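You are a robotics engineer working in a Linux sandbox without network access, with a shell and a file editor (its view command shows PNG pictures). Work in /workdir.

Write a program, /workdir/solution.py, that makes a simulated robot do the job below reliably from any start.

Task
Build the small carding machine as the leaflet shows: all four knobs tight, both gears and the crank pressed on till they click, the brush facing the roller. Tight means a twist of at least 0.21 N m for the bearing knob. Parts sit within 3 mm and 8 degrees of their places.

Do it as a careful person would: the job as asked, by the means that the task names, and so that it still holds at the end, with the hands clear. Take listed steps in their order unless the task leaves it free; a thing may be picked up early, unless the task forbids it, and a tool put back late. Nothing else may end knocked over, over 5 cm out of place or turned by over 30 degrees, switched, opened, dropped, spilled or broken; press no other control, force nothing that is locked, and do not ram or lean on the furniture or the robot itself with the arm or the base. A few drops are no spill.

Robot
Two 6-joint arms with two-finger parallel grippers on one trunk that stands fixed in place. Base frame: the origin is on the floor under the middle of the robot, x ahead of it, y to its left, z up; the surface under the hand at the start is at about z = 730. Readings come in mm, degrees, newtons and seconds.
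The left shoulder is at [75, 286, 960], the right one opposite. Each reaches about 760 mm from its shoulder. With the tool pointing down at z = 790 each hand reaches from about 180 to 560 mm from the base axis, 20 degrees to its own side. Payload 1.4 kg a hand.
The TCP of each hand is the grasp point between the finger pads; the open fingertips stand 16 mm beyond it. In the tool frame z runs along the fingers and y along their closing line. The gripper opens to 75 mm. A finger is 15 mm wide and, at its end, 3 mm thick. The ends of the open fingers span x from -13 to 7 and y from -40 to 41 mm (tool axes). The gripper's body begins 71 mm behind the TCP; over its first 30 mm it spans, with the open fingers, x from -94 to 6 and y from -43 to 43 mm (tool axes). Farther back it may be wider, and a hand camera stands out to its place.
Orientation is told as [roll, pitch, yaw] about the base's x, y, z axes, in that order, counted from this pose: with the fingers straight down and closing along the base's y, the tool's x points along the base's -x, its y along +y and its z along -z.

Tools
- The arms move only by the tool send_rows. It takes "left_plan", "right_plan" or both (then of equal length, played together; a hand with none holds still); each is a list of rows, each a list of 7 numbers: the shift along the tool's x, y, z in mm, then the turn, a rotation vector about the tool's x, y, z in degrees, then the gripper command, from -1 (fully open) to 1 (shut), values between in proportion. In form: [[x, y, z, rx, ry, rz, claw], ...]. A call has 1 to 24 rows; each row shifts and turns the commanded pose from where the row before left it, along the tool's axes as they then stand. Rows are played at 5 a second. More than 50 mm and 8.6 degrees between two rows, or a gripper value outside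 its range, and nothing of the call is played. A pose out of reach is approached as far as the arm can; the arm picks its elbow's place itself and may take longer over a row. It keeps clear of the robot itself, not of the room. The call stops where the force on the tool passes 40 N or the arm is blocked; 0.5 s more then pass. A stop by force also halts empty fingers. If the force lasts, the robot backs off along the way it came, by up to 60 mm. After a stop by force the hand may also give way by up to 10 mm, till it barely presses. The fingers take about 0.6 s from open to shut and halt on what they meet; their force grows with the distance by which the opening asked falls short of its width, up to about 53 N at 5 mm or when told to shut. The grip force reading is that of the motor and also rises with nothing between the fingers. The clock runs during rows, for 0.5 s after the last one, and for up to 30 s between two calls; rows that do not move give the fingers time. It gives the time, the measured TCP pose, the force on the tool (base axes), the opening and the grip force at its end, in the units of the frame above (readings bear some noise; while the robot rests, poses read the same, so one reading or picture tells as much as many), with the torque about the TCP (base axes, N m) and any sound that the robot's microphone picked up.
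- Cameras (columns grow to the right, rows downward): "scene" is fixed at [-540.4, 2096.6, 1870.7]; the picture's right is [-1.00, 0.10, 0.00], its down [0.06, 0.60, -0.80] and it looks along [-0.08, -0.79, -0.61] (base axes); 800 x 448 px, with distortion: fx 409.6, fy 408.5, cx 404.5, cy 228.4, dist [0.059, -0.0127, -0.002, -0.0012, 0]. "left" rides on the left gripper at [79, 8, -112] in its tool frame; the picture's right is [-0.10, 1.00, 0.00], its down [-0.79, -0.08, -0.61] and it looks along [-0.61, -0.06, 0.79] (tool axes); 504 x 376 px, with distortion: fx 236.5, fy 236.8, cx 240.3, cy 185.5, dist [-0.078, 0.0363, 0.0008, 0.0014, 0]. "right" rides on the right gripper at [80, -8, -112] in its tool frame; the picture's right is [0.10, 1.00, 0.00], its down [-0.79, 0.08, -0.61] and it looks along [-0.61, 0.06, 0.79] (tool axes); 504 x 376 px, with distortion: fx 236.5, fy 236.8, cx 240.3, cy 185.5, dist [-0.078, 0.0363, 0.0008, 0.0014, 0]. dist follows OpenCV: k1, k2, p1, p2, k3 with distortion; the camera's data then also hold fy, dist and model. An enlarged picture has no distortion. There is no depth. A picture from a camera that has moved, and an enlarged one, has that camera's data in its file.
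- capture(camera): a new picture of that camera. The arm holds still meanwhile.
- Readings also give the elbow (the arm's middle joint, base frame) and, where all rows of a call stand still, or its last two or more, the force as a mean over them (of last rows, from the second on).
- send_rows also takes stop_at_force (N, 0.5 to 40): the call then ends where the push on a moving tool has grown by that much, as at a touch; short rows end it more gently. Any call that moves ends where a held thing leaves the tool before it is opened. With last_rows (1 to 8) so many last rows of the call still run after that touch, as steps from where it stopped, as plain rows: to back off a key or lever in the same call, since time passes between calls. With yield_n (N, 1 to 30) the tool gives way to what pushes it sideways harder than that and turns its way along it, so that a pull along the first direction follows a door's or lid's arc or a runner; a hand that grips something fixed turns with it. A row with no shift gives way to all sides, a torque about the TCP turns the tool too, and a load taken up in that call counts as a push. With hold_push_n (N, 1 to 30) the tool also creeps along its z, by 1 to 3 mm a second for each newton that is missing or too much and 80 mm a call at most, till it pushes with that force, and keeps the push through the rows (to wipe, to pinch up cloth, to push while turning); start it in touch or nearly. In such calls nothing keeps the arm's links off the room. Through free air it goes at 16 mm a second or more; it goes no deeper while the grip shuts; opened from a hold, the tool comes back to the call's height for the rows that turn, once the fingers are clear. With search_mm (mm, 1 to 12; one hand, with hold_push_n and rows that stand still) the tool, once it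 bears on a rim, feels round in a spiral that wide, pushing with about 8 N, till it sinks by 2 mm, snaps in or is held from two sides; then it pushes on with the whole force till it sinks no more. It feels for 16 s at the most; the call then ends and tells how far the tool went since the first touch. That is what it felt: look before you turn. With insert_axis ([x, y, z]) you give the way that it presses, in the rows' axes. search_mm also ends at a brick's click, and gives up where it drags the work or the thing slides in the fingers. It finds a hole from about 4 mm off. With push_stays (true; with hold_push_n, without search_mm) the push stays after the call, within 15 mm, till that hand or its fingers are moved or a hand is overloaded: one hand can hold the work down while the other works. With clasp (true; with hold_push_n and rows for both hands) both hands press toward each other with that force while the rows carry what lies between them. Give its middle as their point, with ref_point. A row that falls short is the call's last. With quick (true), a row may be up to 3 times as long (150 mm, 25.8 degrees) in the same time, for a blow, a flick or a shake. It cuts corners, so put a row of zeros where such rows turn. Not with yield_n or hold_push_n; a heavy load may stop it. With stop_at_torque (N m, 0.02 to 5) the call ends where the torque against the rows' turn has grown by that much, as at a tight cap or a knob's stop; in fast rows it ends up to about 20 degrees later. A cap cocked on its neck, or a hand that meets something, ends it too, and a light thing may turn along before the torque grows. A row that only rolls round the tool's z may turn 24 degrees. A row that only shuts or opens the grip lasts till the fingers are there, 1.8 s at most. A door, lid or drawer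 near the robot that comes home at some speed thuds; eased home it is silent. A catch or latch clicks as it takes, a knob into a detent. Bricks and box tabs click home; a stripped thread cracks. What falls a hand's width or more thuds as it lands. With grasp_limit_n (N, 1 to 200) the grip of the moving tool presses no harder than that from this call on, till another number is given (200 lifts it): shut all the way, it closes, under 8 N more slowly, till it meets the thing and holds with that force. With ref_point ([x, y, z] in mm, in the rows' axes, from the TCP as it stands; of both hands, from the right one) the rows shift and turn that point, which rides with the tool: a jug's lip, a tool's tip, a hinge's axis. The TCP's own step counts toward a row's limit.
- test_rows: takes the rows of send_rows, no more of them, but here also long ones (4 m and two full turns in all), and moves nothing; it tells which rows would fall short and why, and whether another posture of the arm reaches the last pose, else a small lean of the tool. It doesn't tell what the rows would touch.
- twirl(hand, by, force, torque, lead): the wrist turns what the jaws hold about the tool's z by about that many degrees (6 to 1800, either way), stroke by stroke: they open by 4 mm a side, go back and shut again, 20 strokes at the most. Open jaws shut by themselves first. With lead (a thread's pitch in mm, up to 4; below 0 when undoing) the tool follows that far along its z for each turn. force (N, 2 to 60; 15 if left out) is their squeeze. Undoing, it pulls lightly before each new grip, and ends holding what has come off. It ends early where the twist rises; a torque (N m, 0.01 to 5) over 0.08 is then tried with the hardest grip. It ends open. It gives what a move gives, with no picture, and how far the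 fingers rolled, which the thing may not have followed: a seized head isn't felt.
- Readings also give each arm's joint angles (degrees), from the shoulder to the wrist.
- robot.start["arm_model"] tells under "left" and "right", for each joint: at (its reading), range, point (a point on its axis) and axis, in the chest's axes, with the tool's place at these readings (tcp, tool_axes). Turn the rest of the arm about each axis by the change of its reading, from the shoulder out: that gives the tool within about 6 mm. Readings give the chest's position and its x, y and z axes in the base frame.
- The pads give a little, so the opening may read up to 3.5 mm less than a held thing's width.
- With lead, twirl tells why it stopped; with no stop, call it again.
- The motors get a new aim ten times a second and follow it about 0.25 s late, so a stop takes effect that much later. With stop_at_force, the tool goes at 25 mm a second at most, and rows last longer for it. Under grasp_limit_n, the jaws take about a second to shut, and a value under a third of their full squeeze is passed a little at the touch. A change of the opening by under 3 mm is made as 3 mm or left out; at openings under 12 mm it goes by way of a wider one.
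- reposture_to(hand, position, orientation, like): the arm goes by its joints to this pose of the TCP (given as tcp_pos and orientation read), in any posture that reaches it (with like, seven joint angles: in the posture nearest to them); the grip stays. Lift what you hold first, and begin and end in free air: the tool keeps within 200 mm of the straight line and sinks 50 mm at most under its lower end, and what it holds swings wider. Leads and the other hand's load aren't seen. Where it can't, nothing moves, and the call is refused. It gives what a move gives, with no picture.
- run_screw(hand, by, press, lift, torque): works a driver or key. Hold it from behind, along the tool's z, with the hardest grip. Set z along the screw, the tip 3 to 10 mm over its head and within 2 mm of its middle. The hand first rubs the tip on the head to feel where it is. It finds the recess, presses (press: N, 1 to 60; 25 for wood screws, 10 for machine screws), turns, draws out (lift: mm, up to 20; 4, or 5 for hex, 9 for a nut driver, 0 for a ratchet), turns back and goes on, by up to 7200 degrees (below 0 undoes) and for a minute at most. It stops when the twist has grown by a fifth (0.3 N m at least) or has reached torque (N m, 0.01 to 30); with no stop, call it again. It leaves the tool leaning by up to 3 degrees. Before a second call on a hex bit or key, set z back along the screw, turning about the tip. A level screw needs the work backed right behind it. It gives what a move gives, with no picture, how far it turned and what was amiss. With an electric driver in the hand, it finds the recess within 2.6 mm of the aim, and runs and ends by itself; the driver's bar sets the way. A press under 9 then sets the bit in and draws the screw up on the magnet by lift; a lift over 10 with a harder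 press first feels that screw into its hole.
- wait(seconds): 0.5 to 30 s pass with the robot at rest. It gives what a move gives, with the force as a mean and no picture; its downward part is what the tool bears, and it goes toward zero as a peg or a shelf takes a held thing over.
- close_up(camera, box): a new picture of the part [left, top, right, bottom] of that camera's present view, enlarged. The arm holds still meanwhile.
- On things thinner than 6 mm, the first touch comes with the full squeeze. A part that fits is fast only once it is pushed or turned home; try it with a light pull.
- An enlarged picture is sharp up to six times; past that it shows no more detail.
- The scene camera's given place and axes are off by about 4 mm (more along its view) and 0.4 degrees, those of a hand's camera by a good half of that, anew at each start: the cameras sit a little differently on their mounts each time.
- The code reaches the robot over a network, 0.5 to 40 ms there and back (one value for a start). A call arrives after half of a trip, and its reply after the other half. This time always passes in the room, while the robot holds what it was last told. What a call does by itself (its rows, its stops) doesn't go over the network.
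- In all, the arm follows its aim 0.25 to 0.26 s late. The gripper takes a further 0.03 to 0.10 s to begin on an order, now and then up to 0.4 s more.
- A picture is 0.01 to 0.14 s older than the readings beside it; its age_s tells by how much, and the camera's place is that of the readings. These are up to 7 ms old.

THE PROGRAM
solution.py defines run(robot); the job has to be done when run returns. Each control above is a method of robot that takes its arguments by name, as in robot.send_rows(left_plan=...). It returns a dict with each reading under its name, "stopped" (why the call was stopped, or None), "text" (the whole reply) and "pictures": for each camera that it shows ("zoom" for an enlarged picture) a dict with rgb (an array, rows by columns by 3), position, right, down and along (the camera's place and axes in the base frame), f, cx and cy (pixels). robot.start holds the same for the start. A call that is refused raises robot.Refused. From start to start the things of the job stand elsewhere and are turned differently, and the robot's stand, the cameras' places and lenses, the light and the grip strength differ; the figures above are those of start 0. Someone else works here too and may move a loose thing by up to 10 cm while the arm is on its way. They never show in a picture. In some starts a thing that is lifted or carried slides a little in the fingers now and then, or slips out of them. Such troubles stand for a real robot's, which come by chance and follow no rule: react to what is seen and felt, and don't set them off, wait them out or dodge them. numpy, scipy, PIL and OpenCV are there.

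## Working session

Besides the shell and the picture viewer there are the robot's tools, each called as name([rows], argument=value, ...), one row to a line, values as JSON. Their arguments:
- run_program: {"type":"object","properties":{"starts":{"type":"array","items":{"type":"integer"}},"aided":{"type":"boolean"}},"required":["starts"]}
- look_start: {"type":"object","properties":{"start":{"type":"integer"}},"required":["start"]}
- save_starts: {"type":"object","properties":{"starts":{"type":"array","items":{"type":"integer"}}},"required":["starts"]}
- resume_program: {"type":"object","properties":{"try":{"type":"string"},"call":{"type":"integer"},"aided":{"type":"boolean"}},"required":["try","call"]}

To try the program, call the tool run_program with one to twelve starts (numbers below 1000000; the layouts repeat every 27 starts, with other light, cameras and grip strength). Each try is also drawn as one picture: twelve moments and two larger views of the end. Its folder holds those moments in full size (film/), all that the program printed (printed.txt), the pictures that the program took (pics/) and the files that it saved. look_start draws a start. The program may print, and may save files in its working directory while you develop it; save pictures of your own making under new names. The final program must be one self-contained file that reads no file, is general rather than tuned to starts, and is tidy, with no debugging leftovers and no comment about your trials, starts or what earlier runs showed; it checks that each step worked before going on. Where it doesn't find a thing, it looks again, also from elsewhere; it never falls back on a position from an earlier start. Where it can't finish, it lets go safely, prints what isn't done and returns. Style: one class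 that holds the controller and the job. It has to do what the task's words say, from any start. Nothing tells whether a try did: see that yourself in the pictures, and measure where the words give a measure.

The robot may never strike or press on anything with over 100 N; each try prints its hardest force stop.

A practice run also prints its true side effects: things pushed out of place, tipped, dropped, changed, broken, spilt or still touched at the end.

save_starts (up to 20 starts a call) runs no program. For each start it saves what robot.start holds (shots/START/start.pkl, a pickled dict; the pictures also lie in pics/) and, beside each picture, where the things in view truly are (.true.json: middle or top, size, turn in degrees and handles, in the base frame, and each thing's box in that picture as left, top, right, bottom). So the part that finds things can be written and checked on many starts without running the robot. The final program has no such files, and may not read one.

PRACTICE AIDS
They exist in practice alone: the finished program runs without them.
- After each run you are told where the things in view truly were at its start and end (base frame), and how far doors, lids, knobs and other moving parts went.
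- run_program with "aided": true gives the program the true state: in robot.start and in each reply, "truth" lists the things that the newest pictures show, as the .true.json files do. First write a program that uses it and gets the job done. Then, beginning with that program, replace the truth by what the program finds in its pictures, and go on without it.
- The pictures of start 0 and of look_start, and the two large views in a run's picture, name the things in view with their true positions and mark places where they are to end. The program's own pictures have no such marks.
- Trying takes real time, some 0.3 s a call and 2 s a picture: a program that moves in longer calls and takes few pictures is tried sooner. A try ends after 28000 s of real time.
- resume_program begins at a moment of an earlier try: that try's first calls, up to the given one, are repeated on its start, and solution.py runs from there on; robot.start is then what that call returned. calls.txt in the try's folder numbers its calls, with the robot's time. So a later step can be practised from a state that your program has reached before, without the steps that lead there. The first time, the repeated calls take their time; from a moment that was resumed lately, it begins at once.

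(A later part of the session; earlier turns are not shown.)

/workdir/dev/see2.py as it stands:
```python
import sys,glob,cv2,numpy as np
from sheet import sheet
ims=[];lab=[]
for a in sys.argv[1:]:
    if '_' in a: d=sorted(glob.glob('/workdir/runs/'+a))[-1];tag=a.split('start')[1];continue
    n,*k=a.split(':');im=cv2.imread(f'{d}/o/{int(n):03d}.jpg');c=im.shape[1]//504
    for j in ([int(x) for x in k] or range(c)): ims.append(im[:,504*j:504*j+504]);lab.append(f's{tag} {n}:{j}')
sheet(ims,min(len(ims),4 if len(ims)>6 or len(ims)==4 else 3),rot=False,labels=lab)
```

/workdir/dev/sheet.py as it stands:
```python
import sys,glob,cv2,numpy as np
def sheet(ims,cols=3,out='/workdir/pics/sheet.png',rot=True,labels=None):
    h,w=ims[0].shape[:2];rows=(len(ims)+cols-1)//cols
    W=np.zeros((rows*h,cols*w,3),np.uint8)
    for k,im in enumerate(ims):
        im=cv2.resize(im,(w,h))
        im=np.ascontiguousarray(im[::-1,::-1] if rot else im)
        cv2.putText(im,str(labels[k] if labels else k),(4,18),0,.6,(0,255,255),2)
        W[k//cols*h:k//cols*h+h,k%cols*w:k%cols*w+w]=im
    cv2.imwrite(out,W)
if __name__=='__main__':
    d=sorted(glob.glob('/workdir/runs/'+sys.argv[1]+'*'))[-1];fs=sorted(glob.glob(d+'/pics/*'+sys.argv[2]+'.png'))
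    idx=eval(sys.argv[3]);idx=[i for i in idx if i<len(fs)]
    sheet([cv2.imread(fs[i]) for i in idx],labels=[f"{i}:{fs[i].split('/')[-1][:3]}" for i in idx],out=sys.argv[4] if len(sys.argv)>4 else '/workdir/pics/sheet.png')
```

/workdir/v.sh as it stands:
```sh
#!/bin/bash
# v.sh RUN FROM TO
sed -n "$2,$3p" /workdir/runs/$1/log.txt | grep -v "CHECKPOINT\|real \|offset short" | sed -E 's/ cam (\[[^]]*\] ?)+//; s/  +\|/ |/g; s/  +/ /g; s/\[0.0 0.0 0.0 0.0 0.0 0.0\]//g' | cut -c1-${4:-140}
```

```bash
cd /workdir; ./v.sh 063_start108 1279 1375 170
```

```text
1654 2559 plan brush 14.6 left at[0.0 -0.0 6.0] z[0.0 0.0 1.0] right at[7.6 0.0 49.7] z[0.6 0.0 -0.8]
1654 2559 > grasp brush
1656 2563 fingers left 58 -> 58.4
1660 2570 settle left 1 miss [1.2 -0.5 1.0]
1661 2570 look#311 l| frame 0.00/0 | brush 0.81/123 [-0.3 1.2 -0.1 -0.8 1.6 0.6]
1663 2573 settle left 2 miss [-0.2 0.1 -0.9]
1664 2573 look#312 l| frame 0.00/0 | brush 0.73/123 [-0.5 -0.1 0.1 0.2 -0.6 -1.0]
1666 2574 settle left 2 miss [-0.5 -0.2 -1.1]
1667 2576 fingers left 0 -> 47.0
1668 2577 drawn out brush by [0.2 0.2 13.1] F [1.8 0.1 -0.8] lag 1.9
1669 2577 look#313 l| frame 0.00/0 | brush 0.71/104 [0.6 -0.4 -1.2 -0.5 -0.6 -0.3]
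1669 2577 plan brush 15.4 left at[0.3 1.1 7.3] z[-0.0 -0.0 1.0] right at[7.6 0.0 49.7] z[0.6 0.0 -0.8]
1669 2577 > hand_over brush
1673 2592 > grasp brush
1674 2593 fingers right 26 -> 26.0
1677 2599 settle right 1 miss [0.2 -0.1 0.9]
1679 2599 look#314 lr| frame 0.69/54 | brush 0.61/142 [0.2 0.1 -0.3 0.6 -0.0 -0.3]
1680 2601 settle right 1 miss [-0.5 -0.3 0.7]
1682 2601 look#315 lr| frame 0.70/48 | brush 0.60/150 [-0.1 0.2 0.3 0.6 0.4 0.2]
1683 2603 settle right 1 miss [0.4 -0.3 -1.1]
1684 2604 fingers right 0 -> 15.1
1685 2604 fingers left 58 -> 58.0
1688 2606 look#316 lr| frame 0.51/32 | brush 0.72/123 [-0.6 0.6 -0.5 -0.8 -0.6 -0.4]
1688 2606 plan brush 2.4 right at[9.2 -0.4 49.5] z[0.6 -0.0 -0.8]
1688 2606 > engage brush brush
1694 2621 look#317 lr| frame 0.50/120 | brush 0.56/154 [0.2 -0.1 -0.1 0.7 1.3 0.6]
1697 2624 settle right 3 miss [0.1 -0.8 0.7]
1701 2624 look#318 rllr| frame 0.58/373 | brush 0.46/400 [0.2 0.1 -0.2 -0.2 -0.3 -0.1]
1701 2624 mistrust right
1701 2624 look#319 rllr| frame 0.58/374 | brush 0.44/406 [0.0 0.0 0.0 -0.0 -0.0 -0.0]
1701 2624 mistrust right
1701 2624 look#320 rllr| frame 0.58/373 | brush 0.48/419 [0.1 -0.4 -0.6 0.5 0.2 -0.4]
1709 2638 settle right 8 miss [-0.2 0.8 1.3]
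1711 2644 stir 1.5 [0.7 -1.4 1.3 0.2 -0.5 -0.2] -> [0.8 0.1 -5.5 0.1 0.4 -0.2]
1714 2646 look#321 lr| frame 0.43/122 | brush 0.39/120 [-0.0 -0.0 0.0 0.0 0.0 0.0]
1714 2646 mistrust right
1714 2646 look#322 lr| frame 0.43/123 | brush 0.37/120 [-0.0 -0.0 -0.0 0.0 0.0 0.0]
1714 2646 mistrust right
1714 2646 look#323 lr| frame 0.43/122 | brush 0.39/132 [-0.0 -0.0 -0.0 0.0 0.0 0.0]
1714 2646 TROUBLE the brush is not seen in the fingers
1714 2646 > recover
1717 2660 > find_frame
1719 2663 look#324 l| frame 0.81/203 | brush 0.00/0 [0.0 0.0 -0.0 -0.0 -0.0 -0.0]
1721 2665 look#325 l| frame 0.80/213 | brush 0.00/0 [0.0 0.0 0.0 -0.0 -0.0 -0.0]
1721 2665 frame at [-27.4 16.3 0.1 -0.0 -0.3 4.0]
1722 2665 look#326 r| frame 0.74/120 | brush 0.79/101 [-0.0 -0.3 -0.6 0.6 0.8 -0.2]
1722 2665 plan brush 3.0 right at[8.6 -0.6 49.3] z[0.7 0.0 -0.8]
1722 2665 > engage brush brush
1727 2684 look#327 lr| frame 0.52/129 | brush 0.55/161 [-0.2 0.1 0.6 0.0 -0.3 0.5]
1728 2685 settle right 1 miss [-0.1 -0.7 0.7]
1732 2685 look#328 rllr| frame 0.59/399 | brush 0.50/447 [0.0 -0.3 -0.3 0.4 0.0 -0.1]
1732 2685 mistrust right
1732 2685 look#329 rllr| frame 0.60/402 | brush 0.50/481 [0.1 -0.3 0.4 0.5 -0.5 0.3]
1732 2685 mistrust right
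1732 2685 look#330 rllr| frame 0.60/403 | brush 0.48/388 [0.2 0.3 -0.0 -0.6 -0.4 -0.3]
1736 2696 settle right 4 miss [-0.5 -0.6 0.7]
1738 2702 stir 1.5 [0.8 0.1 1.5 -0.2 -0.2 0.1] -> [0.6 -0.2 -7.4 -0.5 0.6 0.1]
1741 2704 look#331 lr| frame 0.48/134 | brush 0.42/123 [-0.0 0.0 0.0 -0.0 -0.0 -0.0]
1741 2704 mistrust right
1741 2704 look#332 lr| frame 0.48/135 | brush 0.43/115 [0.0 -0.0 -0.0 -0.0 -0.0 -0.0]
1741 2704 mistrust right
1741 2704 look#333 lr| frame 0.48/134 | brush 0.34/129 [0.0 -0.0 -0.0 -0.0 -0.0 -0.0]
1741 2704 TROUBLE the brush is not seen in the fingers
1741 2704 > recover
1744 2718 > find_frame
1746 2721 look#334 l| frame 0.81/213 | brush 0.00/0 [0.0 -0.0 -0.0 -0.0 -0.0 -0.0]
1748 2723 look#335 l| frame 0.79/199 | brush 0.00/0 [0.0 -0.0 -0.0 -0.0 -0.0 -0.0]
1748 2723 frame at [-27.5 16.3 0.2 -0.0 -0.3 4.0]
1749 2723 look#336 r| frame 0.73/122 | brush 0.78/100 [0.1 0.1 0.2 -0.2 -0.0 -0.1]
1749 2723 plan brush 5.8 right at[8.5 -0.5 49.7] z[0.7 0.0 -0.8]
1749 2723 > engage brush brush
1754 2742 look#337 lr| frame 0.54/132 | brush 0.58/168 [-0.1 0.1 0.2 -0.1 -0.1 0.5]
1755 2744 settle right 1 miss [-0.9 0.8 0.4]
1759 2744 look#338 rllr| frame 0.59/399 | brush 0.51/415 [-0.0 -0.3 -0.5 0.2 0.1 -0.4]
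1759 2744 mistrust right
1759 2744 look#339 rllr| frame 0.59/397 | brush 0.51/421 [-0.0 -0.2 -0.4 0.2 0.1 -0.6]
1759 2744 mistrust right
1759 2744 look#340 rllr| frame 0.59/397 | brush 0.45/421 [0.0 -0.0 -0.0 -0.0 -0.0 0.0]
1763 2755 settle right 4 miss [0.1 0.4 -1.0]
1765 2761 stir 1.5 [0.3 0.3 1.4 0.1 -0.3 -0.0] -> [0.1 0.5 -6.6 -0.3 0.6 -0.1]
1768 2762 look#341 lr| frame 0.50/131 | brush 0.42/124 [0.0 -0.0 -0.0 -0.0 -0.0 -0.0]
1768 2762 mistrust right
1768 2762 look#342 lr| frame 0.50/132 | brush 0.41/117 [0.0 0.0 -0.0 -0.0 -0.0 -0.0]
1768 2762 mistrust right
1768 2762 look#343 lr| frame 0.49/133 | brush 0.40/157 [0.0 0.0 -0.0 -0.0 -0.0 -0.0]
1768 2762 TROUBLE the brush is not seen in the fingers
```

```bash
cd /workdir; cat dev/src/e_vision.py
```

```text
    # ------------------------------------------------------------ seeing

    def prepare_view(self, hand, picture):
        """A picture with its colours balanced, and a mask of what the hands cover."""
        rgb = (picture['rgb'] * self.arms[hand].gain).astype(np.float32)
        view = SimpleNamespace(hand=hand, rgb=rgb, f=picture['f'], blurred={}, on_bench=None,
                               glare=tones(GLARE * self.arms[hand].gain)[0],
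                               centre=np.array([picture['cx'], picture['cy']]), size=np.array(rgb.shape[1::-1]))
        view.covered = np.zeros(rgb.shape[:2], np.uint8)
        to_camera = inverse(self.camera(hand))
        for owner in SIDE:
            pieces = [carry(to_camera @ self.where(owner), p) for p in hand_outline(self.opening(owner))]
            if owner != hand:
                centres, radii = self.arm_shape(owner, self.joints(owner))
                ring = spin(2, np.arange(0, 360, 45)) @ X
                pieces += [c + 1.1 * r * ring for c, r in zip(carry(to_camera, centres), radii) if c[2] > r > 10]
            for piece in pieces:
                if piece[:, 2].max() > 10:
                    corners = self.project(view, np.maximum(piece, [-np.inf, -np.inf, 10]))
                    cv2.fillConvexPoly(view.covered, cv2.convexHull(corners.astype(np.int32)), 1)
        view.covered = cv2.dilate(view.covered, np.ones((5, 5), np.uint8))
        return view

    def balance(self, hand, picture):
        """Set a camera's colour gains by the green of the board."""
        tone = tones(picture['rgb'])
        green = (tone[..., 1] < 0) & (tone[..., 2] - tone[..., 1] > 0.12) & (np.abs(tone[..., 0] - 4.55) < 0.55)
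        if green.mean() > 0.02:
            self.arms[hand].gain = BOARD_COLOUR / np.median(picture['rgb'][green], axis=0)

    def keep(self, view):
        """Tie a view to the bench, so that it stays of use when the arm has moved on."""
        view.on_bench = inverse(self.where(self.bench)) @ self.camera(view.hand)
        return view

    def eye(self, view):
        return self.camera(view.hand) if view.on_bench is None else self.where(self.bench) @ view.on_bench

    @staticmethod
    def project(view, points):
        return view.f * points[..., :2] / np.maximum(points[..., 2:], 1) + view.centre

    @staticmethod
    def in_view(view, pixels):
        inside = ((pixels > 2) & (pixels < view.size - 3)).all(-1)
        column, row = np.moveaxis(np.where(inside[..., None], pixels, 0).astype(int), -1, 0)
        return inside & (view.covered[row, column] == 0)

    def first_hits(self, origin, rays, own=None, own_shapes=None, without=()):
        """How far along each ray the known things are met, and the stuff met there."""
        depth, stuff = cast(TRUNK, origin, rays).min(1), np.full(len(rays), STUFF['any'])
        ways = unit(rays)
        for thing in self.things:
            if thing.lost or any(thing is t for t in without):
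                continue
            T, model = self.where(thing), thing.model
            middle = carry(T, [model.centre])[0] - origin
            near = np.flatnonzero(middle @ middle - (ways @ middle) ** 2 < model.extent @ model.extent)
            if len(near):
                enter = cast(model, (origin - T[:3, 3]) @ T[:3, :3], rays[near] @ T[:3, :3])
                if thing is own:
                    enter[np.arange(len(near)), own_shapes[near]] = np.inf
                first = enter.min(1)
                nearer = first < depth[near]
                depth[near[nearer]] = first[nearer]
                stuff[near[nearer]] = model.stuff[enter.argmin(1)[nearer]]
        return depth, stuff

    def outline(self, view, thing, spacing):
        """Points along the edges of a thing that the view should show, about spacing pixels apart."""
        camera, T, edges = self.eye(view), self.where(thing), thing.model.edges
        relative = inverse(camera) @ T
        point = carry(relative, edges['point'])
        pixel = self.project(view, point)
        stride = np.maximum(spacing * point[:, 2] / view.f / edges['step'], 1)
        chosen = (point[:, 2] > 25) & ((edges['place'] + stride / 2) % stride < 1)
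        chosen &= (np.abs(pixel - view.size / 2) < view.size).all(1)
        if not chosen.any():
            return None
        point, e = point[chosen], {name: column[chosen] for name, column in edges.items()}
        tangent, first, second = (e[name] @ relative[:3, :3].T for name in ('tangent', 'first', 'second'))
        sight = unit(point)
        outward = unit(np.cross(tangent, sight))
        outward *= np.where((outward * (first + second)).sum(1) < 0, -1, 1)[:, None]
        facing = -np.stack([(first * sight).sum(1), (second * sight).sum(1)])
        limb, flat = length(first) == 0, e['radius'] == 0
        crease = (facing.min(0) > 0.08) & ~flat
        graze = np.where(limb, np.minimum(e['radius'] / length(point), 1), 0)[:, None]
        core, point = point, point + e['radius'][:, None] * np.where(crease[:, None], unit(first + second), outward - graze * sight)
        pixel = self.project(view, point)
        shown = (limb | flat | (facing.max(0) > 0.03)) & self.in_view(view, pixel)
        shown &= length(np.cross(tangent, sight)) > 0.15
        if not shown.any():
            return None
        core, point, tangent, outward, pixel, crease = (v[shown] for v in (core, point, tangent, outward, pixel, crease))
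        e = {name: column[shown] for name, column in e.items()}
        scale = view.f / point[:, 2]
        beside = point + outward * (2 / scale + 0.2)[:, None]
        depth, behind = self.first_hits(camera[:3, 3], beside @ camera[:3, :3].T, thing, e['shape'])
        shown = (1 - depth) * length(point) < np.where(e['radius'] == 0, 0.6, 1.5) + 4 / scale
        way = unit(self.project(view, point + 0.1 * tangent) - pixel)
        normal = way[:, ::-1] * [1, -1]
        normal *= np.sign(((self.project(view, beside) - pixel) * normal).sum(1))[:, None]
        gradient = np.c_[normal, -(normal * point[:, :2]).sum(1) / point[:, 2]] * scale[:, None] @ camera[:3, :3].T
        inner = thing.model.stuff[e['shape']]
        outer = np.where(crease, inner, behind)
        contrast = length((STUFF_TONES[inner] - STUFF_TONES[outer]).mean(1) * [1, 1.5, 1.5])
        found = dict(pixel=pixel, normal=normal, scale=scale, inner=inner, outer=outer, edge=e['edge'],
                     sharp=e['sharp'], worth=np.minimum(e['sharp'] + 0.3, 1) * np.clip(0.25 + contrast, 0, 1),
                     lever=np.c_[gradient, np.cross(carry(camera, core), gradient)])
        return SimpleNamespace(**{name: v[shown] for name, v in found.items()}) if shown.sum() > 2 else None

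    @staticmethod
    def edge_profiles(view, line, step):
        """How much the picture looks like each expected edge, at 41 places across it."""
        if step not in view.blurred:
            view.blurred[step] = cv2.GaussianBlur(view.rgb, (0, 0), max(0.6 * step, 0.5))
        across = np.arange(-24, 25)[:, None] * step * line.normal[:, None]
        colours = 0
        for aside in (-1.5, 0, 1.5):
            at = (line.pixel + aside * max(step, 1) * line.normal[:, ::-1] * [1, -1])[:, None] + across
            at = at.astype(np.float32)
            colours = colours + cv2.remap(view.blurred[step], at[..., 0], at[..., 1], cv2.INTER_LINEAR,
                                          borderMode=cv2.BORDER_REPLICATE) / 3
        fine = step < 1
        slope = length(gaussian_filter1d(np.sqrt(colours + 8), 1.7 if fine else 1, axis=1, order=1))[:, 4:-4]
        slope *= 2 if fine else 1
        reach = 4 if fine else 2
        tone = tones(colours)
        inner = np.exp(-mismatch(tone[:, 4 - reach:45 - reach], line.inner[:, None]).min(-1) / 16)
        inner[np.isin(line.inner, SHINY)[:, None] & (tone[:, 4 - reach:45 - reach, 0] > view.glare)] = 1
        outer = np.exp(-mismatch(tone[:, 4 + reach:45 + reach], line.outer[:, None]).min(-1) / 16)
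        likeness = slope ** 2 / (slope ** 2 + 0.3 ** 2) * (0.1 + 0.9 * inner) * (0.3 + 0.7 * outer)
        peak = np.zeros(slope.shape, bool)
        peak[:, 1:-1] = (slope[:, 1:-1] > slope[:, :-2]) & (slope[:, 1:-1] >= slope[:, 2:])
        peak &= slope > 0.4 * maximum_filter1d(slope, 9, axis=1)
        before, after = np.roll(slope, 1, 1), np.roll(slope, -1, 1)
        between = 0.5 * (before - after) / np.minimum(before - 2 * slope + after, -1e-6)
        return likeness * peak, (np.arange(-20, 21) + np.clip(between, -0.5, 0.5)) * step

    def gather(self, views, things, spacing):
        """The outlines of things in views, each with the pixels it moves by per entry of the state."""
        lines = []
        for view in views:
            seeing = self.camera_sensitivity(view.hand) if view.on_bench is None else self.sensitivity(self.bench)
            for thing in things:
                line = self.outline(view, thing, spacing)
                if line:
                    line.view, line.thing = view, thing
                    line.J = line.lever @ (self.sensitivity(thing) - seeing)
                    lines.append(line)
        return lines

    def rough_fit(self, lines, step, start):
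        """The change of state, among those the filter finds plausible, that lays most edges on the picture's."""
        J, worth = (np.concatenate([getattr(line, name) for line in lines]) for name in ('J', 'worth'))
        likeness = np.concatenate([self.edge_profiles(line.view, line, step)[0] for line in lines])
        used = np.flatnonzero(J.any(0))
        values, vectors = np.linalg.eigh(self.cov[np.ix_(used, used)])
        root = vectors * np.sqrt(np.maximum(values, 0))
        moves = J[:, used] @ root
        power, ways = np.linalg.eigh(moves.T @ moves / len(J))
        power, ways = np.sqrt(np.maximum(power[-10:], 1e-9)) / step, ways[:, -10:]
        moves = moves @ ways / step
        origin = ways.T @ np.linalg.lstsq(root, start[used], rcond=1e-6)[0]
        best, rows = np.zeros((1, len(power))), 41 * np.arange(len(J))
        for spread, blur in ((9, 3), (4, 2.5), (2.5, 2), (1.5, 1.5), (1, 1.2), (0.6, 1), (0.3, 1)):
            score = gaussian_filter1d(likeness, blur, axis=1, mode='constant') * 2.5 * blur
            score = np.minimum(score, 1)
            score = (score - score.mean(1, keepdims=True)) * worth[:, None]
            score[:, [0, -1]] = 0
            jitter = self.random.normal(size=(400, len(power))) * np.minimum(spread / power, 0.35 * np.sqrt(spread))
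            tries = np.r_[best, best[self.random.integers(len(best), size=400)] + jitter]
            places = np.clip(np.rint(tries @ moves.T).astype(int) + 20, 0, 40)
            merit = score.ravel()[rows + places].sum(1) - 0.004 * worth.sum() * ((tries + origin) ** 2).sum(1)
            best = tries[np.argsort(-merit)[:25]]
        change = np.zeros(len(self.cov))
        change[used] = root @ ways @ best[0]
        return change

    def fine_fit(self, lines, start, widths):
        """Least squares on the nearest edges. Gives the change of state and the information gained."""
        J, sharp, scale = (np.concatenate([getattr(line, name) for line in lines]) for name in ('J', 'sharp', 'scale'))
        likeness, place = map(np.concatenate, zip(*[self.edge_profiles(line.view, line, 0.5) for line in lines]))
        edge = np.concatenate([1000 * k + line.edge for k, line in enumerate(lines)])
        owner = edge // 1000
        change, rows, used = np.zeros(len(self.cov)), np.arange(len(J)), np.flatnonzero(J.any(0))
        flaw = (0.3 ** 2 + (0.15 * scale) ** 2) / sharp ** 2
        trust = np.ones(len(lines))
        for width in widths:
            tolerance = np.sqrt(width ** 2 + flaw)[:, None]
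            fit = likeness * np.exp(-0.5 * ((place - (J @ change)[:, None]) / tolerance) ** 2)
            nearest = fit.argmax(1)
            hit = fit[rows, nearest]
            for k, line in enumerate(lines):
                found = np.minimum(hit[owner == k] / 0.5, 1)
                line.mass, line.hits = line.worth.sum(), line.worth @ found
                line.evidence = (line.worth / (1 + np.bincount(line.edge)[line.edge] / 8)) @ (found - 0.4)
                trust[k] = np.clip((line.hits / line.mass - 0.25) / 0.2, 0.02, 1)
            hit = np.minimum(hit / 0.5, 1) ** 2 * trust[owner]
            weight = hit / (0.5 ** 2 + (1 + np.bincount(edge, hit)[edge] / 3) * flaw)
            weighted = J[:, used].T * weight
            information = weighted @ J[:, used]
            pull = weighted @ place[rows, nearest] + information @ start[used]
            gain = self.cov[:, used] @ np.linalg.inv(np.eye(len(used)) + information @ self.cov[np.ix_(used, used)])
            change = gain @ pull - start
        return change, gain @ information @ self.cov[used]

    def unsink(self, things):
        """Raise loose parts that a fit has sunk into the board or the bench."""
        for thing in things:
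            if thing.kind in LOOSE and thing.parent is self.bench:
                x, y, z = carry(thing.local, thing.model.cloud).T
                sunk = (np.where((np.abs(x) < 161) & (np.abs(y) < 436), 0, -9) - z).max()
                thing.local = shifted(thing.local, max(sunk - 1.5, 0) * Z)

    def match(self, views, things):
        """Fit things to views together. Gives the share of their edges that was found, and how many were due."""
        lines = self.gather(views, things, 12)
        if not lines:
            return 0.0, 0.0
        J = np.concatenate([line.J for line in lines])
        spread = np.percentile(np.sqrt(((J @ self.cov) * J).sum(1)), 80)
        total = np.zeros(len(self.cov))
        steps = [s for s in (8, 4, 2, 1) if spread > 3.5 * s] + [0.5] * int(spread > 1.5)
        for step in steps:
            change = self.rough_fit(lines, step, total)
            self.correct(change)
            self.unsink(things)
            total += change
            lines = self.gather(views, things, 9) or lines
        for widths in ((2.5, 2, 1.5), (1.5, 1, 1)):
            lines = self.gather(views, things, 5) or lines
            change, learned = self.fine_fit(lines, total, widths)
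            self.correct(change)
            self.unsink(things)
            total += change
        self.cov = self.cov - (learned + learned.T) / 2
        for thing in things:
            own = [line for line in lines if line.thing is thing]
            thing.mass = sum(line.mass for line in own)
            thing.support = sum(line.hits for line in own) / max(thing.mass, 1e-9)
            thing.evidence = sum(line.evidence for line in own)
            eyes = [self.eye(line.view)[:3, 3] for line in own if line.hits > max(LIKELY * line.mass, 5)]
            sights = unit(np.reshape(eyes, (-1, 3)) - self.where(thing)[:3, 3])
            thing.parallax = length(np.cross(sights[:, None], sights)).max(initial=0)
        mass = sum(line.mass for line in lines)
        return sum(line.hits for line in lines) / mass, mass

    def doubt(self, thing):
        """How far (mm) a thing's outline may be off on its parent."""
        variance = np.diag(self.cov)[thing.slot]
        return np.sqrt(variance[:3].sum() + variance[3:].sum() * np.radians(length(thing.model.extent)) ** 2 / 3)

    def with_riders(self, thing):
        """A thing, and the parts that are mounted on it."""
        return [thing] + [place.part for place in self.seats if place.part and place.part.parent is thing]

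    def attempt(self, views, things, least):
        """Match things to views, and keep the outcome only if its support is at least so high."""
        before = self.snapshot()
        support, mass = self.match(views, things)
        if support < least or mass < 5:
            self.restore(before)
        return support, mass

    def absorb(self, views):
        """Update all beliefs by new views: first on what is well known, then thing by thing."""
        present = [t for t in self.things if not t.lost]
        for thing in present:
            thing.support = thing.mass = 0.0
        vague = [self.with_riders(t) for t in present
                 if isinstance(t.parent, str) or t.parent is not None and self.doubt(t) > 3]
        firm = [t for t in present if not any(t is other for group in vague for other in group)]
        before = self.snapshot()
        support, mass = self.attempt(views, firm, LIKELY)
        if support < FOUND and mass > 60:
            usual = self.snapshot()
            self.restore(before)
            for hand in {view.hand for view in views}:
                self.mistrust(hand)
            if self.match(views, firm)[0] < max(support + 0.05, LIKELY):
                self.restore(usual)
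        for group in vague:
            self.attempt(views, group, LIKELY)

    def confirm(self, thing, views, doubt, **how):
        """Whether views bear out where a thing is thought to be, give or take a doubt that is widened if need be."""
        start, trials = self.snapshot(), []
        for times, handicap in ((1, 0), (4, 0.08), (8, 0.1)):
            self.restore(start)
            self.loosen(thing, times * np.array(doubt), **how)
            if times > 1 and isinstance(thing.parent, str):
                self.mistrust(thing.parent)
            self.absorb(views)
            if thing.support - handicap > 0.52 or thing.mass < 12 and not trials:
                return True
            trials.append((thing.support - handicap, thing.support, self.snapshot()))
        _, thing.support, state = max(trials, key=lambda trial: trial[0])
        self.restore(state)
        return thing.support > LIKELY
```

```bash
cd /workdir; python3 dev/see2.py 063_start108 317 321 2>&1 | tail -3; grep -n "LIKELY\b" dev/src/c_kit2.py dev/src/d_state.py; ./v.sh 063_start116 1236 1303 150
```

```text
dev/src/d_state.py:13:LIKELY = 0.45  # the share that is enough where the thing is expected
1620 2529 settle right 1 miss [-1.2 -0.8 -1.4]
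1622 2529 look#287 lr| frame 0.76/91 | brush 0.84/173 [0.4 0.3 -0.3 -0.8 0.1 -0.4]
1624 2532 settle right 2 miss [0.4 -0.4 1.3]
1626 2532 look#288 lr| frame 0.69/72 | brush 0.79/128 [0.4 0.0 -0.6 0.1 0.1 0.3]
1627 2533 settle right 1 miss [-0.3 -0.3 1.0]
1628 2534 fingers right 0 -> 15.1
1629 2535 fingers left 58 -> 58.0
1632 2536 look#289 lr| frame 0.76/132 | brush 0.82/177 [-0.1 -0.4 -0.4 0.2 0.1 -0.9]
1632 2536 plan brush 1.3 right at[7.0 -0.2 50.0] z[0.6 0.0 -0.8]
1632 2536 > engage brush brush
1640 2553 look#290 lr| frame 0.52/118 | brush 0.61/133 [0.0 0.0 -0.8 0.3 -0.0 0.5]
1642 2556 settle right 2 miss [-0.8 -0.5 0.5]
1646 2556 look#291 rllr| frame 0.59/363 | brush 0.53/400 [-0.0 -0.4 -0.5 0.7 0.2 0.3]
1651 2562 settle right 5 miss [0.5 -0.2 0.6]
1653 2567 stir 1.5 [0.9 -0.5 2.3 0.0 -0.5 -0.0] -> [0.8 -0.7 -7.5 0.1 0.4 -0.2]
1656 2568 look#292 lr| frame 0.46/117 | brush 0.44/122 [-0.0 -0.0 0.0 0.0 -0.0 0.0]
1656 2568 mistrust right
1656 2568 look#293 lr| frame 0.48/117 | brush 0.45/121 [0.8 -0.0 1.5 0.2 -0.6 0.7]
1656 2568 mistrust right
1656 2568 look#294 lr| frame 0.48/118 | brush 0.48/156 [0.8 0.1 1.6 -0.0 -0.6 0.9]
1656 2568 TROUBLE the brush is not seen in the fingers
1656 2568 > recover
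1659 2582 > find_frame
1661 2585 look#295 l| frame 0.83/215 | brush 0.00/0 [-0.0 -0.0 0.0 0.0 0.0 0.0]
1663 2587 look#296 l| frame 0.84/216 | brush 0.00/0 [-0.0 0.0 0.0 0.0 0.0 0.0]
1663 2587 frame at [-26.1 14.2 0.1 -0.0 -0.2 3.4]
1664 2587 look#297 r| frame 0.74/118 | brush 0.88/94 [0.1 0.3 -0.3 -0.6 -0.1 0.0]
1664 2587 plan brush 3.5 right at[7.9 0.1 48.8] z[0.6 0.0 -0.8]
1664 2587 > engage brush brush
1669 2606 look#298 lr| frame 0.54/127 | brush 0.58/162 [-0.1 0.2 0.9 -0.0 -0.1 0.3]
1670 2608 settle right 1 miss [0.1 -0.8 0.9]
1674 2608 look#299 rllr| frame 0.60/381 | brush 0.54/426 [0.1 -0.4 -0.4 0.6 0.2 0.3]
1677 2613 settle right 3 miss [-0.2 -0.4 -1.5]
1679 2619 stir 1.5 [-0.1 0.5 0.8 0.0 -0.4 0.2] -> [0.1 -2.2 -3.6 -0.1 -0.2 -0.1]
1682 2620 look#300 lr| frame 0.47/111 | brush 0.43/111 [-0.0 -0.0 0.0 0.0 0.0 0.0]
1682 2620 mistrust right
1682 2620 look#301 lr| frame 0.48/113 | brush 0.44/119 [-0.0 -0.0 -0.0 0.0 0.0 0.0]
1682 2620 mistrust right
1682 2620 look#302 lr| frame 0.47/110 | brush 0.43/112 [-0.0 -0.0 -0.0 0.0 0.0 0.0]
1682 2620 TROUBLE the brush is not seen in the fingers
1682 2620 > recover
1685 2633 > find_frame
1687 2637 look#303 l| frame 0.84/215 | brush 0.00/0 [-0.0 0.0 0.0 -0.0 -0.0 -0.0]
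1689 2639 look#304 l| frame 0.84/215 | brush 0.00/0 [-0.0 0.0 0.0 -0.0 0.0 -0.0]
1689 2639 frame at [-26.1 14.1 0.1 -0.0 -0.2 3.4]
1690 2639 look#305 r| frame 0.75/116 | brush 0.88/92 [-0.0 0.3 -0.2 -0.6 -0.6 -0.1]
1690 2639 plan brush 6.0 right at[8.1 0.4 48.9] z[0.6 0.0 -0.8]
1690 2639 > engage brush brush
1695 2658 look#306 lr| frame 0.55/127 | brush 0.56/162 [-0.1 0.2 0.9 0.1 0.0 0.2]
1696 2660 settle right 1 miss [0.3 -1.3 0.6]
1700 2660 look#307 rllr| frame 0.61/383 | brush 0.54/425 [0.0 -0.3 -0.3 0.4 0.1 0.3]
1707 2667 settle right 7 miss [0.2 -0.4 -1.3]
1709 2673 stir 1.5 [0.3 -0.3 0.6 -0.2 -0.4 0.1] -> [-0.0 -1.2 -8.5 -0.0 -0.1 -0.1]
1712 2674 look#308 lr| frame 0.52/112 | brush 0.41/112 [0.0 -0.0 0.0 0.0 -0.0 0.0]
1712 2674 mistrust right
1712 2674 look#309 lr| frame 0.51/112 | brush 0.42/112 [0.0 -0.0 -0.0 0.0 -0.0 0.0]
1712 2674 mistrust right
1712 2674 look#310 lr| frame 0.52/114 | brush 0.42/113 [0.0 -0.0 -0.0 0.0 -0.0 0.0]
1712 2674 TROUBLE the brush is not seen in the fingers
```

View /workdir/pics/sheet.png

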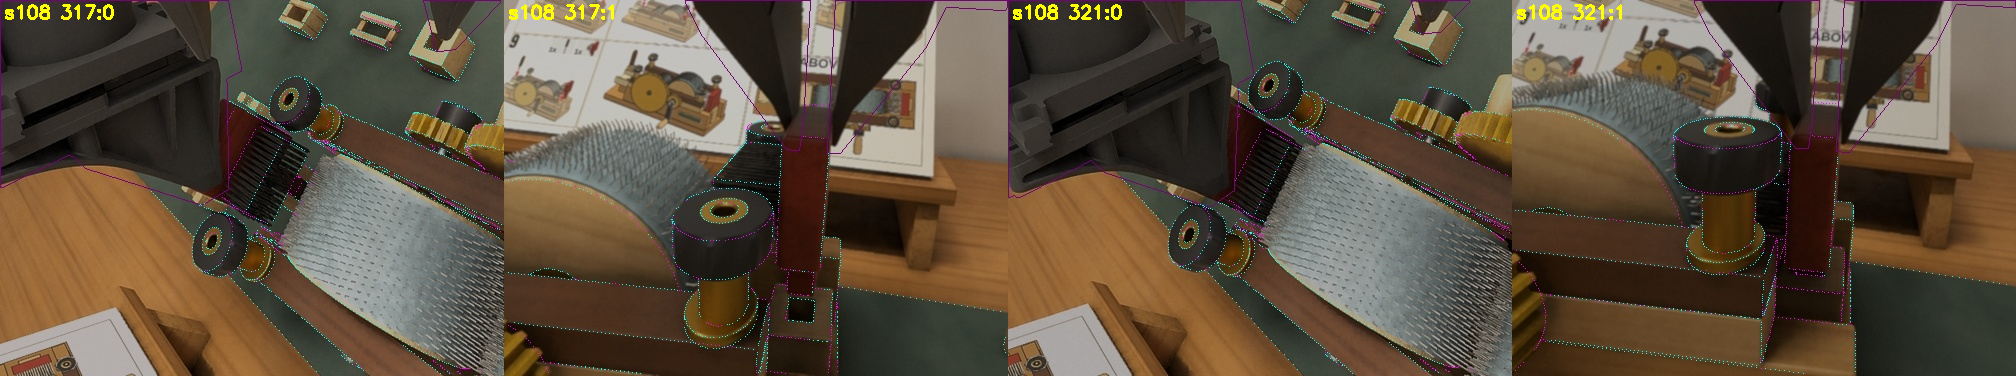

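```bash
cd /workdir; for f in runs/05[3-9]*/log.txt runs/06*/log.txt; do grep -B6 "TROUBLE.*not seen in the fingers" $f | grep "look#\|TROUBLE" | sed -E 's/ cam (\[[^]]*\] ?)+//; s/\[[^]]*\]//g; s/  +/ /g' | awk -v f=$(basename $(dirname $f)) '{ if ($0 ~ /TROUBLE/) {print f, s; s=""} else {n=split($0,a,"|"); s=s " |" a[n]} }' ; done | cut -c1-150 | head -50
```

```text
059_start79  | brush 0.44/77  | brush 0.40/83  | brush 0.51/62 
063_start108  | large roller 0.45/102  | large roller 0.40/106  | large roller 0.44/106 
063_start108  | brush 0.39/120  | brush 0.37/120  | brush 0.39/132 
063_start108  | brush 0.42/123  | brush 0.43/115  | brush 0.34/129 
063_start108  | brush 0.42/124  | brush 0.41/117  | brush 0.40/157 
063_start108  | brush 0.40/114  | brush 0.41/116  | brush 0.45/144 
063_start108  | brush 0.38/114  | brush 0.40/106  | brush 0.43/122 
063_start108  | brush 0.38/117  | brush 0.42/127  | brush 0.36/142 
063_start116  | brush 0.44/122  | brush 0.45/121  | brush 0.48/156 
063_start116  | brush 0.43/111  | brush 0.44/119  | brush 0.43/112 
063_start116  | brush 0.41/112  | brush 0.42/112  | brush 0.42/113 
```

```bash
cd /workdir; ./v.sh 063_start126 403 436 170; echo; ./v.sh 063_start113 216 316 150
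```

```text
 508 653 > relocate knob
 508 653 > inspect knob
 512 662 look#101 l| frame 0.76/186 | knob 0.88/87 [-0.0 -0.0 0.0 0.9 -0.4 0.1]
 514 666 look#102 l| frame 0.58/149 | knob 0.80/87 [-0.0 -0.0 0.1 1.9 -1.0 0.0]
 514 666 find knob True 0.85 [511.9 -105.3 752.5] up [0.9 -0.5 -0.0]
 514 666 > grasp knob
 515 670 fingers left 38 -> 38.0
 518 675 settle left 1 miss [-1.6 1.4 1.1]
 519 675 look#103 l| frame 0.84/107 | knob 0.00/0 
 522 678 settle left 3 miss [0.6 -0.3 0.9]
 523 678 look#104 l| frame 0.47/36 | knob 0.00/0 
 525 680 settle left 2 miss [0.6 0.4 -0.3]
 526 681 fingers left 0 -> 25.2
 527 682 drawn out knob by [-1.7 1.1 9.4] F [0.2 -0.3 -0.9] lag 5.6
 528 682 look#105 l| frame 0.73/82 | knob 0.00/0 
 528 682 > put_down knob
 528 682 TROUBLE there is no free spot for the knob
 528 682 > recover
 530 689 > find_frame
 532 693 look#106 r| frame 0.81/236 | knob 0.00/0 
 534 695 look#107 r| frame 0.81/237 | knob 0.00/0 
 534 695 frame at [-48.5 3.3 0.0 0.1 -0.2 31.0]
 534 695 > inspect brush
 536 703 look#108 r| frame 0.94/75 | brush 0.71/193 [0.0 -0.0 0.0 0.0 0.0 0.0] | knob 0.00/0 
 538 708 look#109 r| frame 0.80/92 | brush 0.73/170 [-0.0 -0.0 0.0 0.0 -0.0 0.0] | knob 0.00/0 
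 538 708 guises brush *35.7(0.0) 13.2(0.0)
 538 708 find brush True 0.73 [436.2 -72.8 758.5] up [0.8 -0.6 -0.0]
 538 708 > put_down knob
 538 708 TROUBLE there is no free spot for the knob

 259 449 > survey
 262 453 look#72 l| frame 0.85/222 | chute 0.85/78 [-0.3 -0.1 0.0 0.0 -0.2 0.1]
 264 456 look#73 l| frame 0.77/281 | chute 0.66/137 [0.0 -0.2 0.0 -0.4 0.1 -0.2]
 266 461 look#74 l| frame 0.00/0 | chute 0.00/0 [-0.0 0.0 -0.0 0.0 -0.0 0.0]
 268 463 look#75 l| frame 0.00/0 | chute 0.00/0 [0.0 0.0 -0.0 0.0 0.0 -0.0]
 270 466 look#76 r| frame 0.94/180 | chute 0.70/31 [-0.0 0.0 0.0 0.0 0.0 -0.0]
 272 469 look#77 r| frame 0.94/287 | chute 0.00/0 [0.0 0.0 0.0 0.0 0.0 -0.0]
 274 472 look#78 r| frame 0.00/0 | chute 0.00/0 [-0.0 0.0 0.0 -0.0 0.0 0.0]
 276 474 look#79 r| frame 0.00/0 | chute 0.00/0 [-0.0 -0.0 -0.0 0.0 -0.0 -0.0]
 276 474 find block False 0.07 [540.0 -30.0 741.7] up [0.0 0.0 1.0]
 278 480 look#80 l| frame 0.92/205 | chute 0.80/85 [-0.0 0.0 -0.0 0.0 -0.1 -0.0]
 280 482 look#81 l| frame 0.92/147 | chute 0.94/112 [-0.0 0.1 0.1 0.1 0.1 0.0]
 282 486 look#82 l| frame 0.78/81 | chute 0.87/24 [0.0 -0.0 -0.0 0.0 -0.0 -0.0]
 284 489 look#83 l| frame 0.95/53 | chute 0.63/10 [0.0 -0.0 0.0 -0.0 -0.0 -0.0]
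 286 492 look#84 r| frame 0.94/139 | chute 0.77/10 
 288 497 look#85 r| frame 0.86/350 | chute 0.80/46 [-0.0 0.0 -0.0 0.0 -0.0 0.0]
 290 500 look#86 r| frame 0.88/83 | chute 0.00/0 [-0.0 0.0 0.0 -0.0 0.0 -0.0]
 292 503 look#87 r| frame 0.99/10 | chute 0.00/0 [-0.0 -0.0 -0.0 -0.0 0.0 0.0]
 292 503 find block False 0.04 [540.0 -30.0 741.7] up [0.0 0.0 1.0]
 294 511 look#88 l| frame 0.84/205 | chute 0.82/160 [-0.0 -0.0 0.1 -0.0 0.1 0.0]
 296 513 look#89 l| frame 0.76/215 | chute 0.67/134 [0.0 0.0 -0.0 -0.0 0.0 0.0]
 298 517 look#90 l| frame 1.00/16 | chute 0.00/0 [-0.0 -0.0 0.0 0.0 -0.0 0.0]
 300 519 look#91 l| frame 0.00/0 | chute 0.00/0 [0.0 0.0 -0.0 -0.0 -0.0 -0.0]
 302 522 look#92 r| frame 0.87/315 | chute 0.78/50 [0.0 0.0 0.0 0.0 -0.0 0.0]
 304 525 look#93 r| frame 0.82/229 | chute 0.00/0 [0.0 -0.0 0.0 -0.0 -0.0 -0.0]
 307 532 look#94 r| frame 0.00/0 | chute 0.00/0 [-0.0 -0.0 0.0 0.0 0.0 -0.0]
 309 535 look#95 r| frame 0.00/0 | chute 0.00/0 [0.0 0.0 0.0 -0.0 -0.0 -0.0]
 309 535 find block False 0.07 [540.0 -30.0 741.7] up [0.0 0.0 1.0]
 309 535 > inspect block
 311 544 look#96 l| frame 0.00/0 | block 0.83/219 [-0.0 0.0 0.0 0.0 0.1 0.0]
 313 548 look#97 l| frame 0.00/0 | block 0.58/348 [0.0 0.1 0.1 0.1 0.2 -0.0]
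 313 548 guises block *92.6(59.9) 23.6(27.0) 29.8(-0.1) 22.6(23.9)
 313 548 find block True 0.67 [512.0 408.8 750.1] up [0.0 -0.0 1.0]
 313 548 plan block 4.4 left at[0.0 34.6 11.5] z[0.0 -0.6 -0.8]
 313 548 > grasp block
 314 552 fingers left 28 -> 28.3
 317 557 settle left 1 miss [1.2 -0.5 2.8]
 318 557 look#98 l| frame 0.00/0 | block 0.84/238 [-1.9 -1.1 0.6 -0.1 0.1 0.2]
 319 558 settle left 1 miss [-0.3 -0.2 0.4]
 320 558 look#99 l| frame 0.00/0 | block 0.74/178 [-0.1 0.7 0.1 0.1 -0.2 -0.1]
 324 562 settle left 4 miss [0.2 0.6 -0.0]
 325 563 fingers left 0 -> 17.0
 326 564 drawn out block by [-2.4 -0.3 10.3] F [0.2 0.4 -2.2] lag 4.7
 327 564 look#100 l| frame 0.00/0 | block 0.84/143 [-0.0 -0.1 -0.3 0.1 0.0 0.1]
 327 564 plan block 1.4 left at[0.1 34.0 11.2] z[0.0 -0.6 -0.8]
 327 564 > engage block far block
 334 579 look#101 lr| frame 0.87/318 | block 0.92/218 [0.0 -0.2 0.6 -0.1 0.2 0.1]
 336 582 settle left 2 miss [-0.3 -0.1 -2.9 0.1 -0.1 -2.7]
 342 582 look#102 rrlllr| frame 0.83/878 | block 0.86/722 [-0.0 0.2 -0.4 -0.5 -0.0 0.3]
 345 586 settle left 3 miss [0.1 -0.2 -1.8 0.3 -0.1 -2.0]
 348 587 look#103 lr| frame 0.82/401 | block 0.93/222 [0.0 -0.1 0.2 -0.0 0.0 0.1]
 349 591 > release block frame
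 350 592 fingers left 28 -> 27.8
 351 593 > review block far block
 353 593 look#104 lr| frame 0.65/646 | block 0.93/222 
 353 593 trial ev 43.4 sup 0.81 par 0.94 at [0.1 -0.3 -0.4 0.1 0.4 0.1]
 353 593 trial ev 43.4 sup 0.81 par 0.94 at [-0.1 -0.8 0.1 -0.1 0.3 0.1]
 353 593 > mount near block
 353 593 > survey
 356 598 look#105 l| frame 0.84/191 | block 0.78/35 [-0.1 -0.3 0.1 0.2 -0.0 0.2]
 358 601 look#106 l| frame 0.80/205 | block 0.96/43 [-0.2 -0.1 0.0 -0.1 0.3 -0.1]
 360 606 look#107 l| frame 0.00/0 | block 0.00/0 [-0.0 -0.0 -0.0 0.0 -0.0 -0.0]
 362 609 look#108 l| frame 0.92/20 | block 0.00/0 [-0.0 0.0 0.0 0.0 -0.0 -0.0]
 364 611 look#109 r| frame 0.96/106 | block 0.68/37 [-0.1 -0.1 -0.1 0.0 -0.0 -0.1]
 366 614 look#110 r| frame 0.92/261 | block 0.91/82 [0.2 -0.1 0.1 -0.2 0.0 0.1]
 368 616 look#111 r| frame 0.00/0 | block 0.00/0 [0.0 -0.0 0.0 -0.0 -0.0 -0.0]
 370 619 look#112 r| frame 0.00/0 | block 0.00/0 [-0.0 -0.0 -0.0 -0.0 0.0 -0.0]
 370 619 find block False 0.41 [540.0 -30.0 741.7] up [0.0 0.0 1.0]
 372 625 look#113 l| frame 0.78/143 | block 0.60/16 [-0.0 0.0 0.0 0.0 -0.0 -0.0]
 374 628 look#114 l| frame 0.85/97 | block 0.84/101 [-0.1 0.0 0.1 -0.0 0.0 -0.0]
 376 632 look#115 l| frame 0.75/63 | block 0.53/46 [0.0 -0.0 -0.0 -0.0 0.0 0.0]
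 378 635 look#116 l| frame 0.79/99 | block 0.00/0 [-0.0 -0.0 0.0 0.0 -0.0 -0.0]
 380 639 look#117 r| frame 0.91/196 | block 0.00/0 [0.0 0.0 -0.0 0.0 -0.0 0.0]
 382 643 look#118 r| frame 0.85/219 | block 0.98/46 [0.2 0.0 -0.2 0.1 0.0 0.1]
 384 646 look#119 r| frame 0.87/77 | block 0.98/4 [-0.0 0.0 -0.0 0.0 0.0 -0.0]
 386 649 look#120 r| frame 1.00/8 | block 0.00/0 [0.0 -0.0 0.0 -0.0 -0.0 0.0]
 386 649 find block False 0.16 [540.0 -30.0 741.7] up [0.0 0.0 1.0]
 388 659 look#121 l| frame 0.80/295 | block 0.82/50 [-0.0 -0.0 0.0 -0.0 -0.0 -0.0]
 390 662 look#122 l| frame 0.77/159 | block 0.70/29 [0.0 -0.0 -0.0 -0.0 0.1 -0.0]
 392 665 look#123 l| frame 0.98/28 | block 0.00/0 [0.0 -0.0 0.0 0.0 -0.0 -0.0]
 394 667 look#124 l| frame 0.00/0 | block 0.00/0 [-0.0 -0.0 0.0 -0.0 0.0 -0.0]
 396 670 look#125 r| frame 0.90/282 | block 0.76/45 [0.0 0.0 -0.0 0.0 -0.0 0.0]
 398 673 look#126 r| frame 0.81/203 | block 0.95/30 [0.0 0.0 -0.0 0.0 0.0 0.0]
 401 680 look#127 r| frame 0.00/0 | block 0.00/0 [-0.0 0.0 0.0 -0.0 -0.0 -0.0]
 403 684 look#128 r| frame 0.00/0 | block 0.00/0 [0.0 0.0 -0.0 0.0 0.0 0.0]
 403 684 find block False 0.15 [540.0 -30.0 741.7] up [0.0 0.0 1.0]
 403 684 > recover
 405 700 > find_frame
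 407 703 look#129 l| frame 0.89/381 | block 0.69/99 [-0.0 -0.1 0.0 -0.0 -0.0 -0.0]
 409 706 look#130 r| frame 0.93/384 | block 0.92/106 [-0.0 0.0 0.0 0.0 0.0 0.0]
 409 706 frame at [-55.2 1.9 0.0 0.0 -0.1 11.4]
 409 706 > survey
```

```bash
cd /workdir; grep -n "frame at\|drag\|haul" runs/063_start126/log.txt | cut -c1-150 | head -30; ./v.sh 063_start113 1 47 130; python3 dev/see2.py 063_start113 74 75 82 83 90 91 2>&1 | tail -3
```

```text
55:  50   102  > drag
69:  69   135   frame at [-58.1 0.5 -0.2 0.1 -0.2 23.1]
70:  69   135  > drag
85:  89   166   frame at [-45.4 4.1 -0.0 0.1 -0.2 27.4]
86:  89   166  > drag
99: 107   189   frame at [-51.5 2.5 0.0 0.1 -0.2 29.9]
100: 107   189  > drag
115: 127   217   frame at [-48.4 3.5 0.0 0.1 -0.2 30.9]
426: 534   695    frame at [-48.5 3.3 0.0 0.1 -0.2 31.0]
441: 543   723    frame at [-48.4 3.4 -0.0 0.1 -0.2 31.0]
456: 552   750    frame at [-48.6 3.3 -0.0 0.1 -0.3 31.1]
469: 561   777    frame at [-48.5 3.3 -0.0 0.2 -0.3 31.1]
484: 570   804    frame at [-48.5 3.4 -0.0 0.2 -0.3 31.1]
 4 6 > survey
 6 8 look#1 l| frame 0.76/153 
 8 10 look#2 l| frame 0.85/314 
 10 13 look#3 l| frame 0.00/0 
 12 15 look#4 l| frame 0.00/0 
 14 17 look#5 r| frame 0.84/176 
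 16 20 look#6 r| frame 0.89/368 
 18 22 look#7 r| frame 0.00/0 
 20 25 look#8 r| frame 0.00/0 
 20 25 guises chute *49.9(0.0) 25.0(0.0)
 20 25 find chute True 0.88 [484.8 74.8 749.2] up [-0.0 0.0 1.0]
 20 25 guises brush *48.9(0.0) 31.0(0.0)
 20 25 find brush True 0.81 [540.9 -60.7 758.0] up [1.0 0.1 -0.0]
 20 25 find block False 0.26 [540.0 -30.0 741.7] up [0.0 0.0 1.0]
 20 25 find block False 0.33 [540.0 -30.0 741.7] up [0.0 0.0 1.0]
 20 25 guises cap *27.5(0.8) 13.8(-2.9) 18.1(-8.2) -9.4(-4.8)
 20 25 find cap True 0.97 [544.5 -388.3 744.0] up [-0.0 0.0 1.0]
 20 25 guises cap *25.2(1.3) 4.5(-4.2) 13.0(-9.5) 5.8(-3.7)
 20 25 find cap True 0.95 [608.2 -423.4 744.1] up [-0.0 0.0 1.0]
 20 25 find knob True 0.90 [545.9 -198.3 755.6] up [0.0 0.0 1.0]
 20 25 find knob True 0.91 [404.0 -10.1 756.1] up [0.0 -0.0 1.0]
 20 25 find knob True 0.83 [411.9 102.7 757.1] up [0.0 -0.0 1.0]
 20 25 find knob True 0.89 [518.7 216.3 756.2] up [0.0 0.0 1.0]
 22 58 look#9 l| frame 0.93/108 
 24 61 look#10 l| frame 0.93/283 
 26 64 look#11 l| frame 0.00/0 
 28 66 look#12 l| frame 0.00/0 
 30 69 look#13 r| frame 0.95/196 
 33 76 look#14 r| frame 0.79/389 
 35 79 look#15 r| frame 0.89/69 
 37 82 look#16 r| frame 0.85/21 
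 37 82 find block False 0.23 [540.0 -30.0 741.7] up [0.0 0.0 1.0]
 37 82 find block False 0.23 [540.0 -30.0 741.7] up [0.0 0.0 1.0]
 39 96 look#17 l| frame 0.86/193 
 42 103 look#18 l| frame 0.89/307 
 44 107 look#19 l| frame 0.77/105 
 46 110 look#20 l| frame 0.84/46 
 48 113 look#21 r| frame 0.88/224 
 50 116 look#22 r| frame 0.84/353 
 53 123 look#23 r| frame 0.00/0 
 55 126 look#24 r| frame 0.00/0 
 55 126 guises block 57.4(28.6) *157.6(85.1) 64.9(37.2) 60.4(-3.2)
 55 126 find block True 0.77 [511.7 408.8 750.0] up [-0.0 0.0 1.0]
 55 126 find block False 0.19 [540.0 -30.0 741.7] up [0.0 0.0 1.0]
 55 126 > mount feed chute
```

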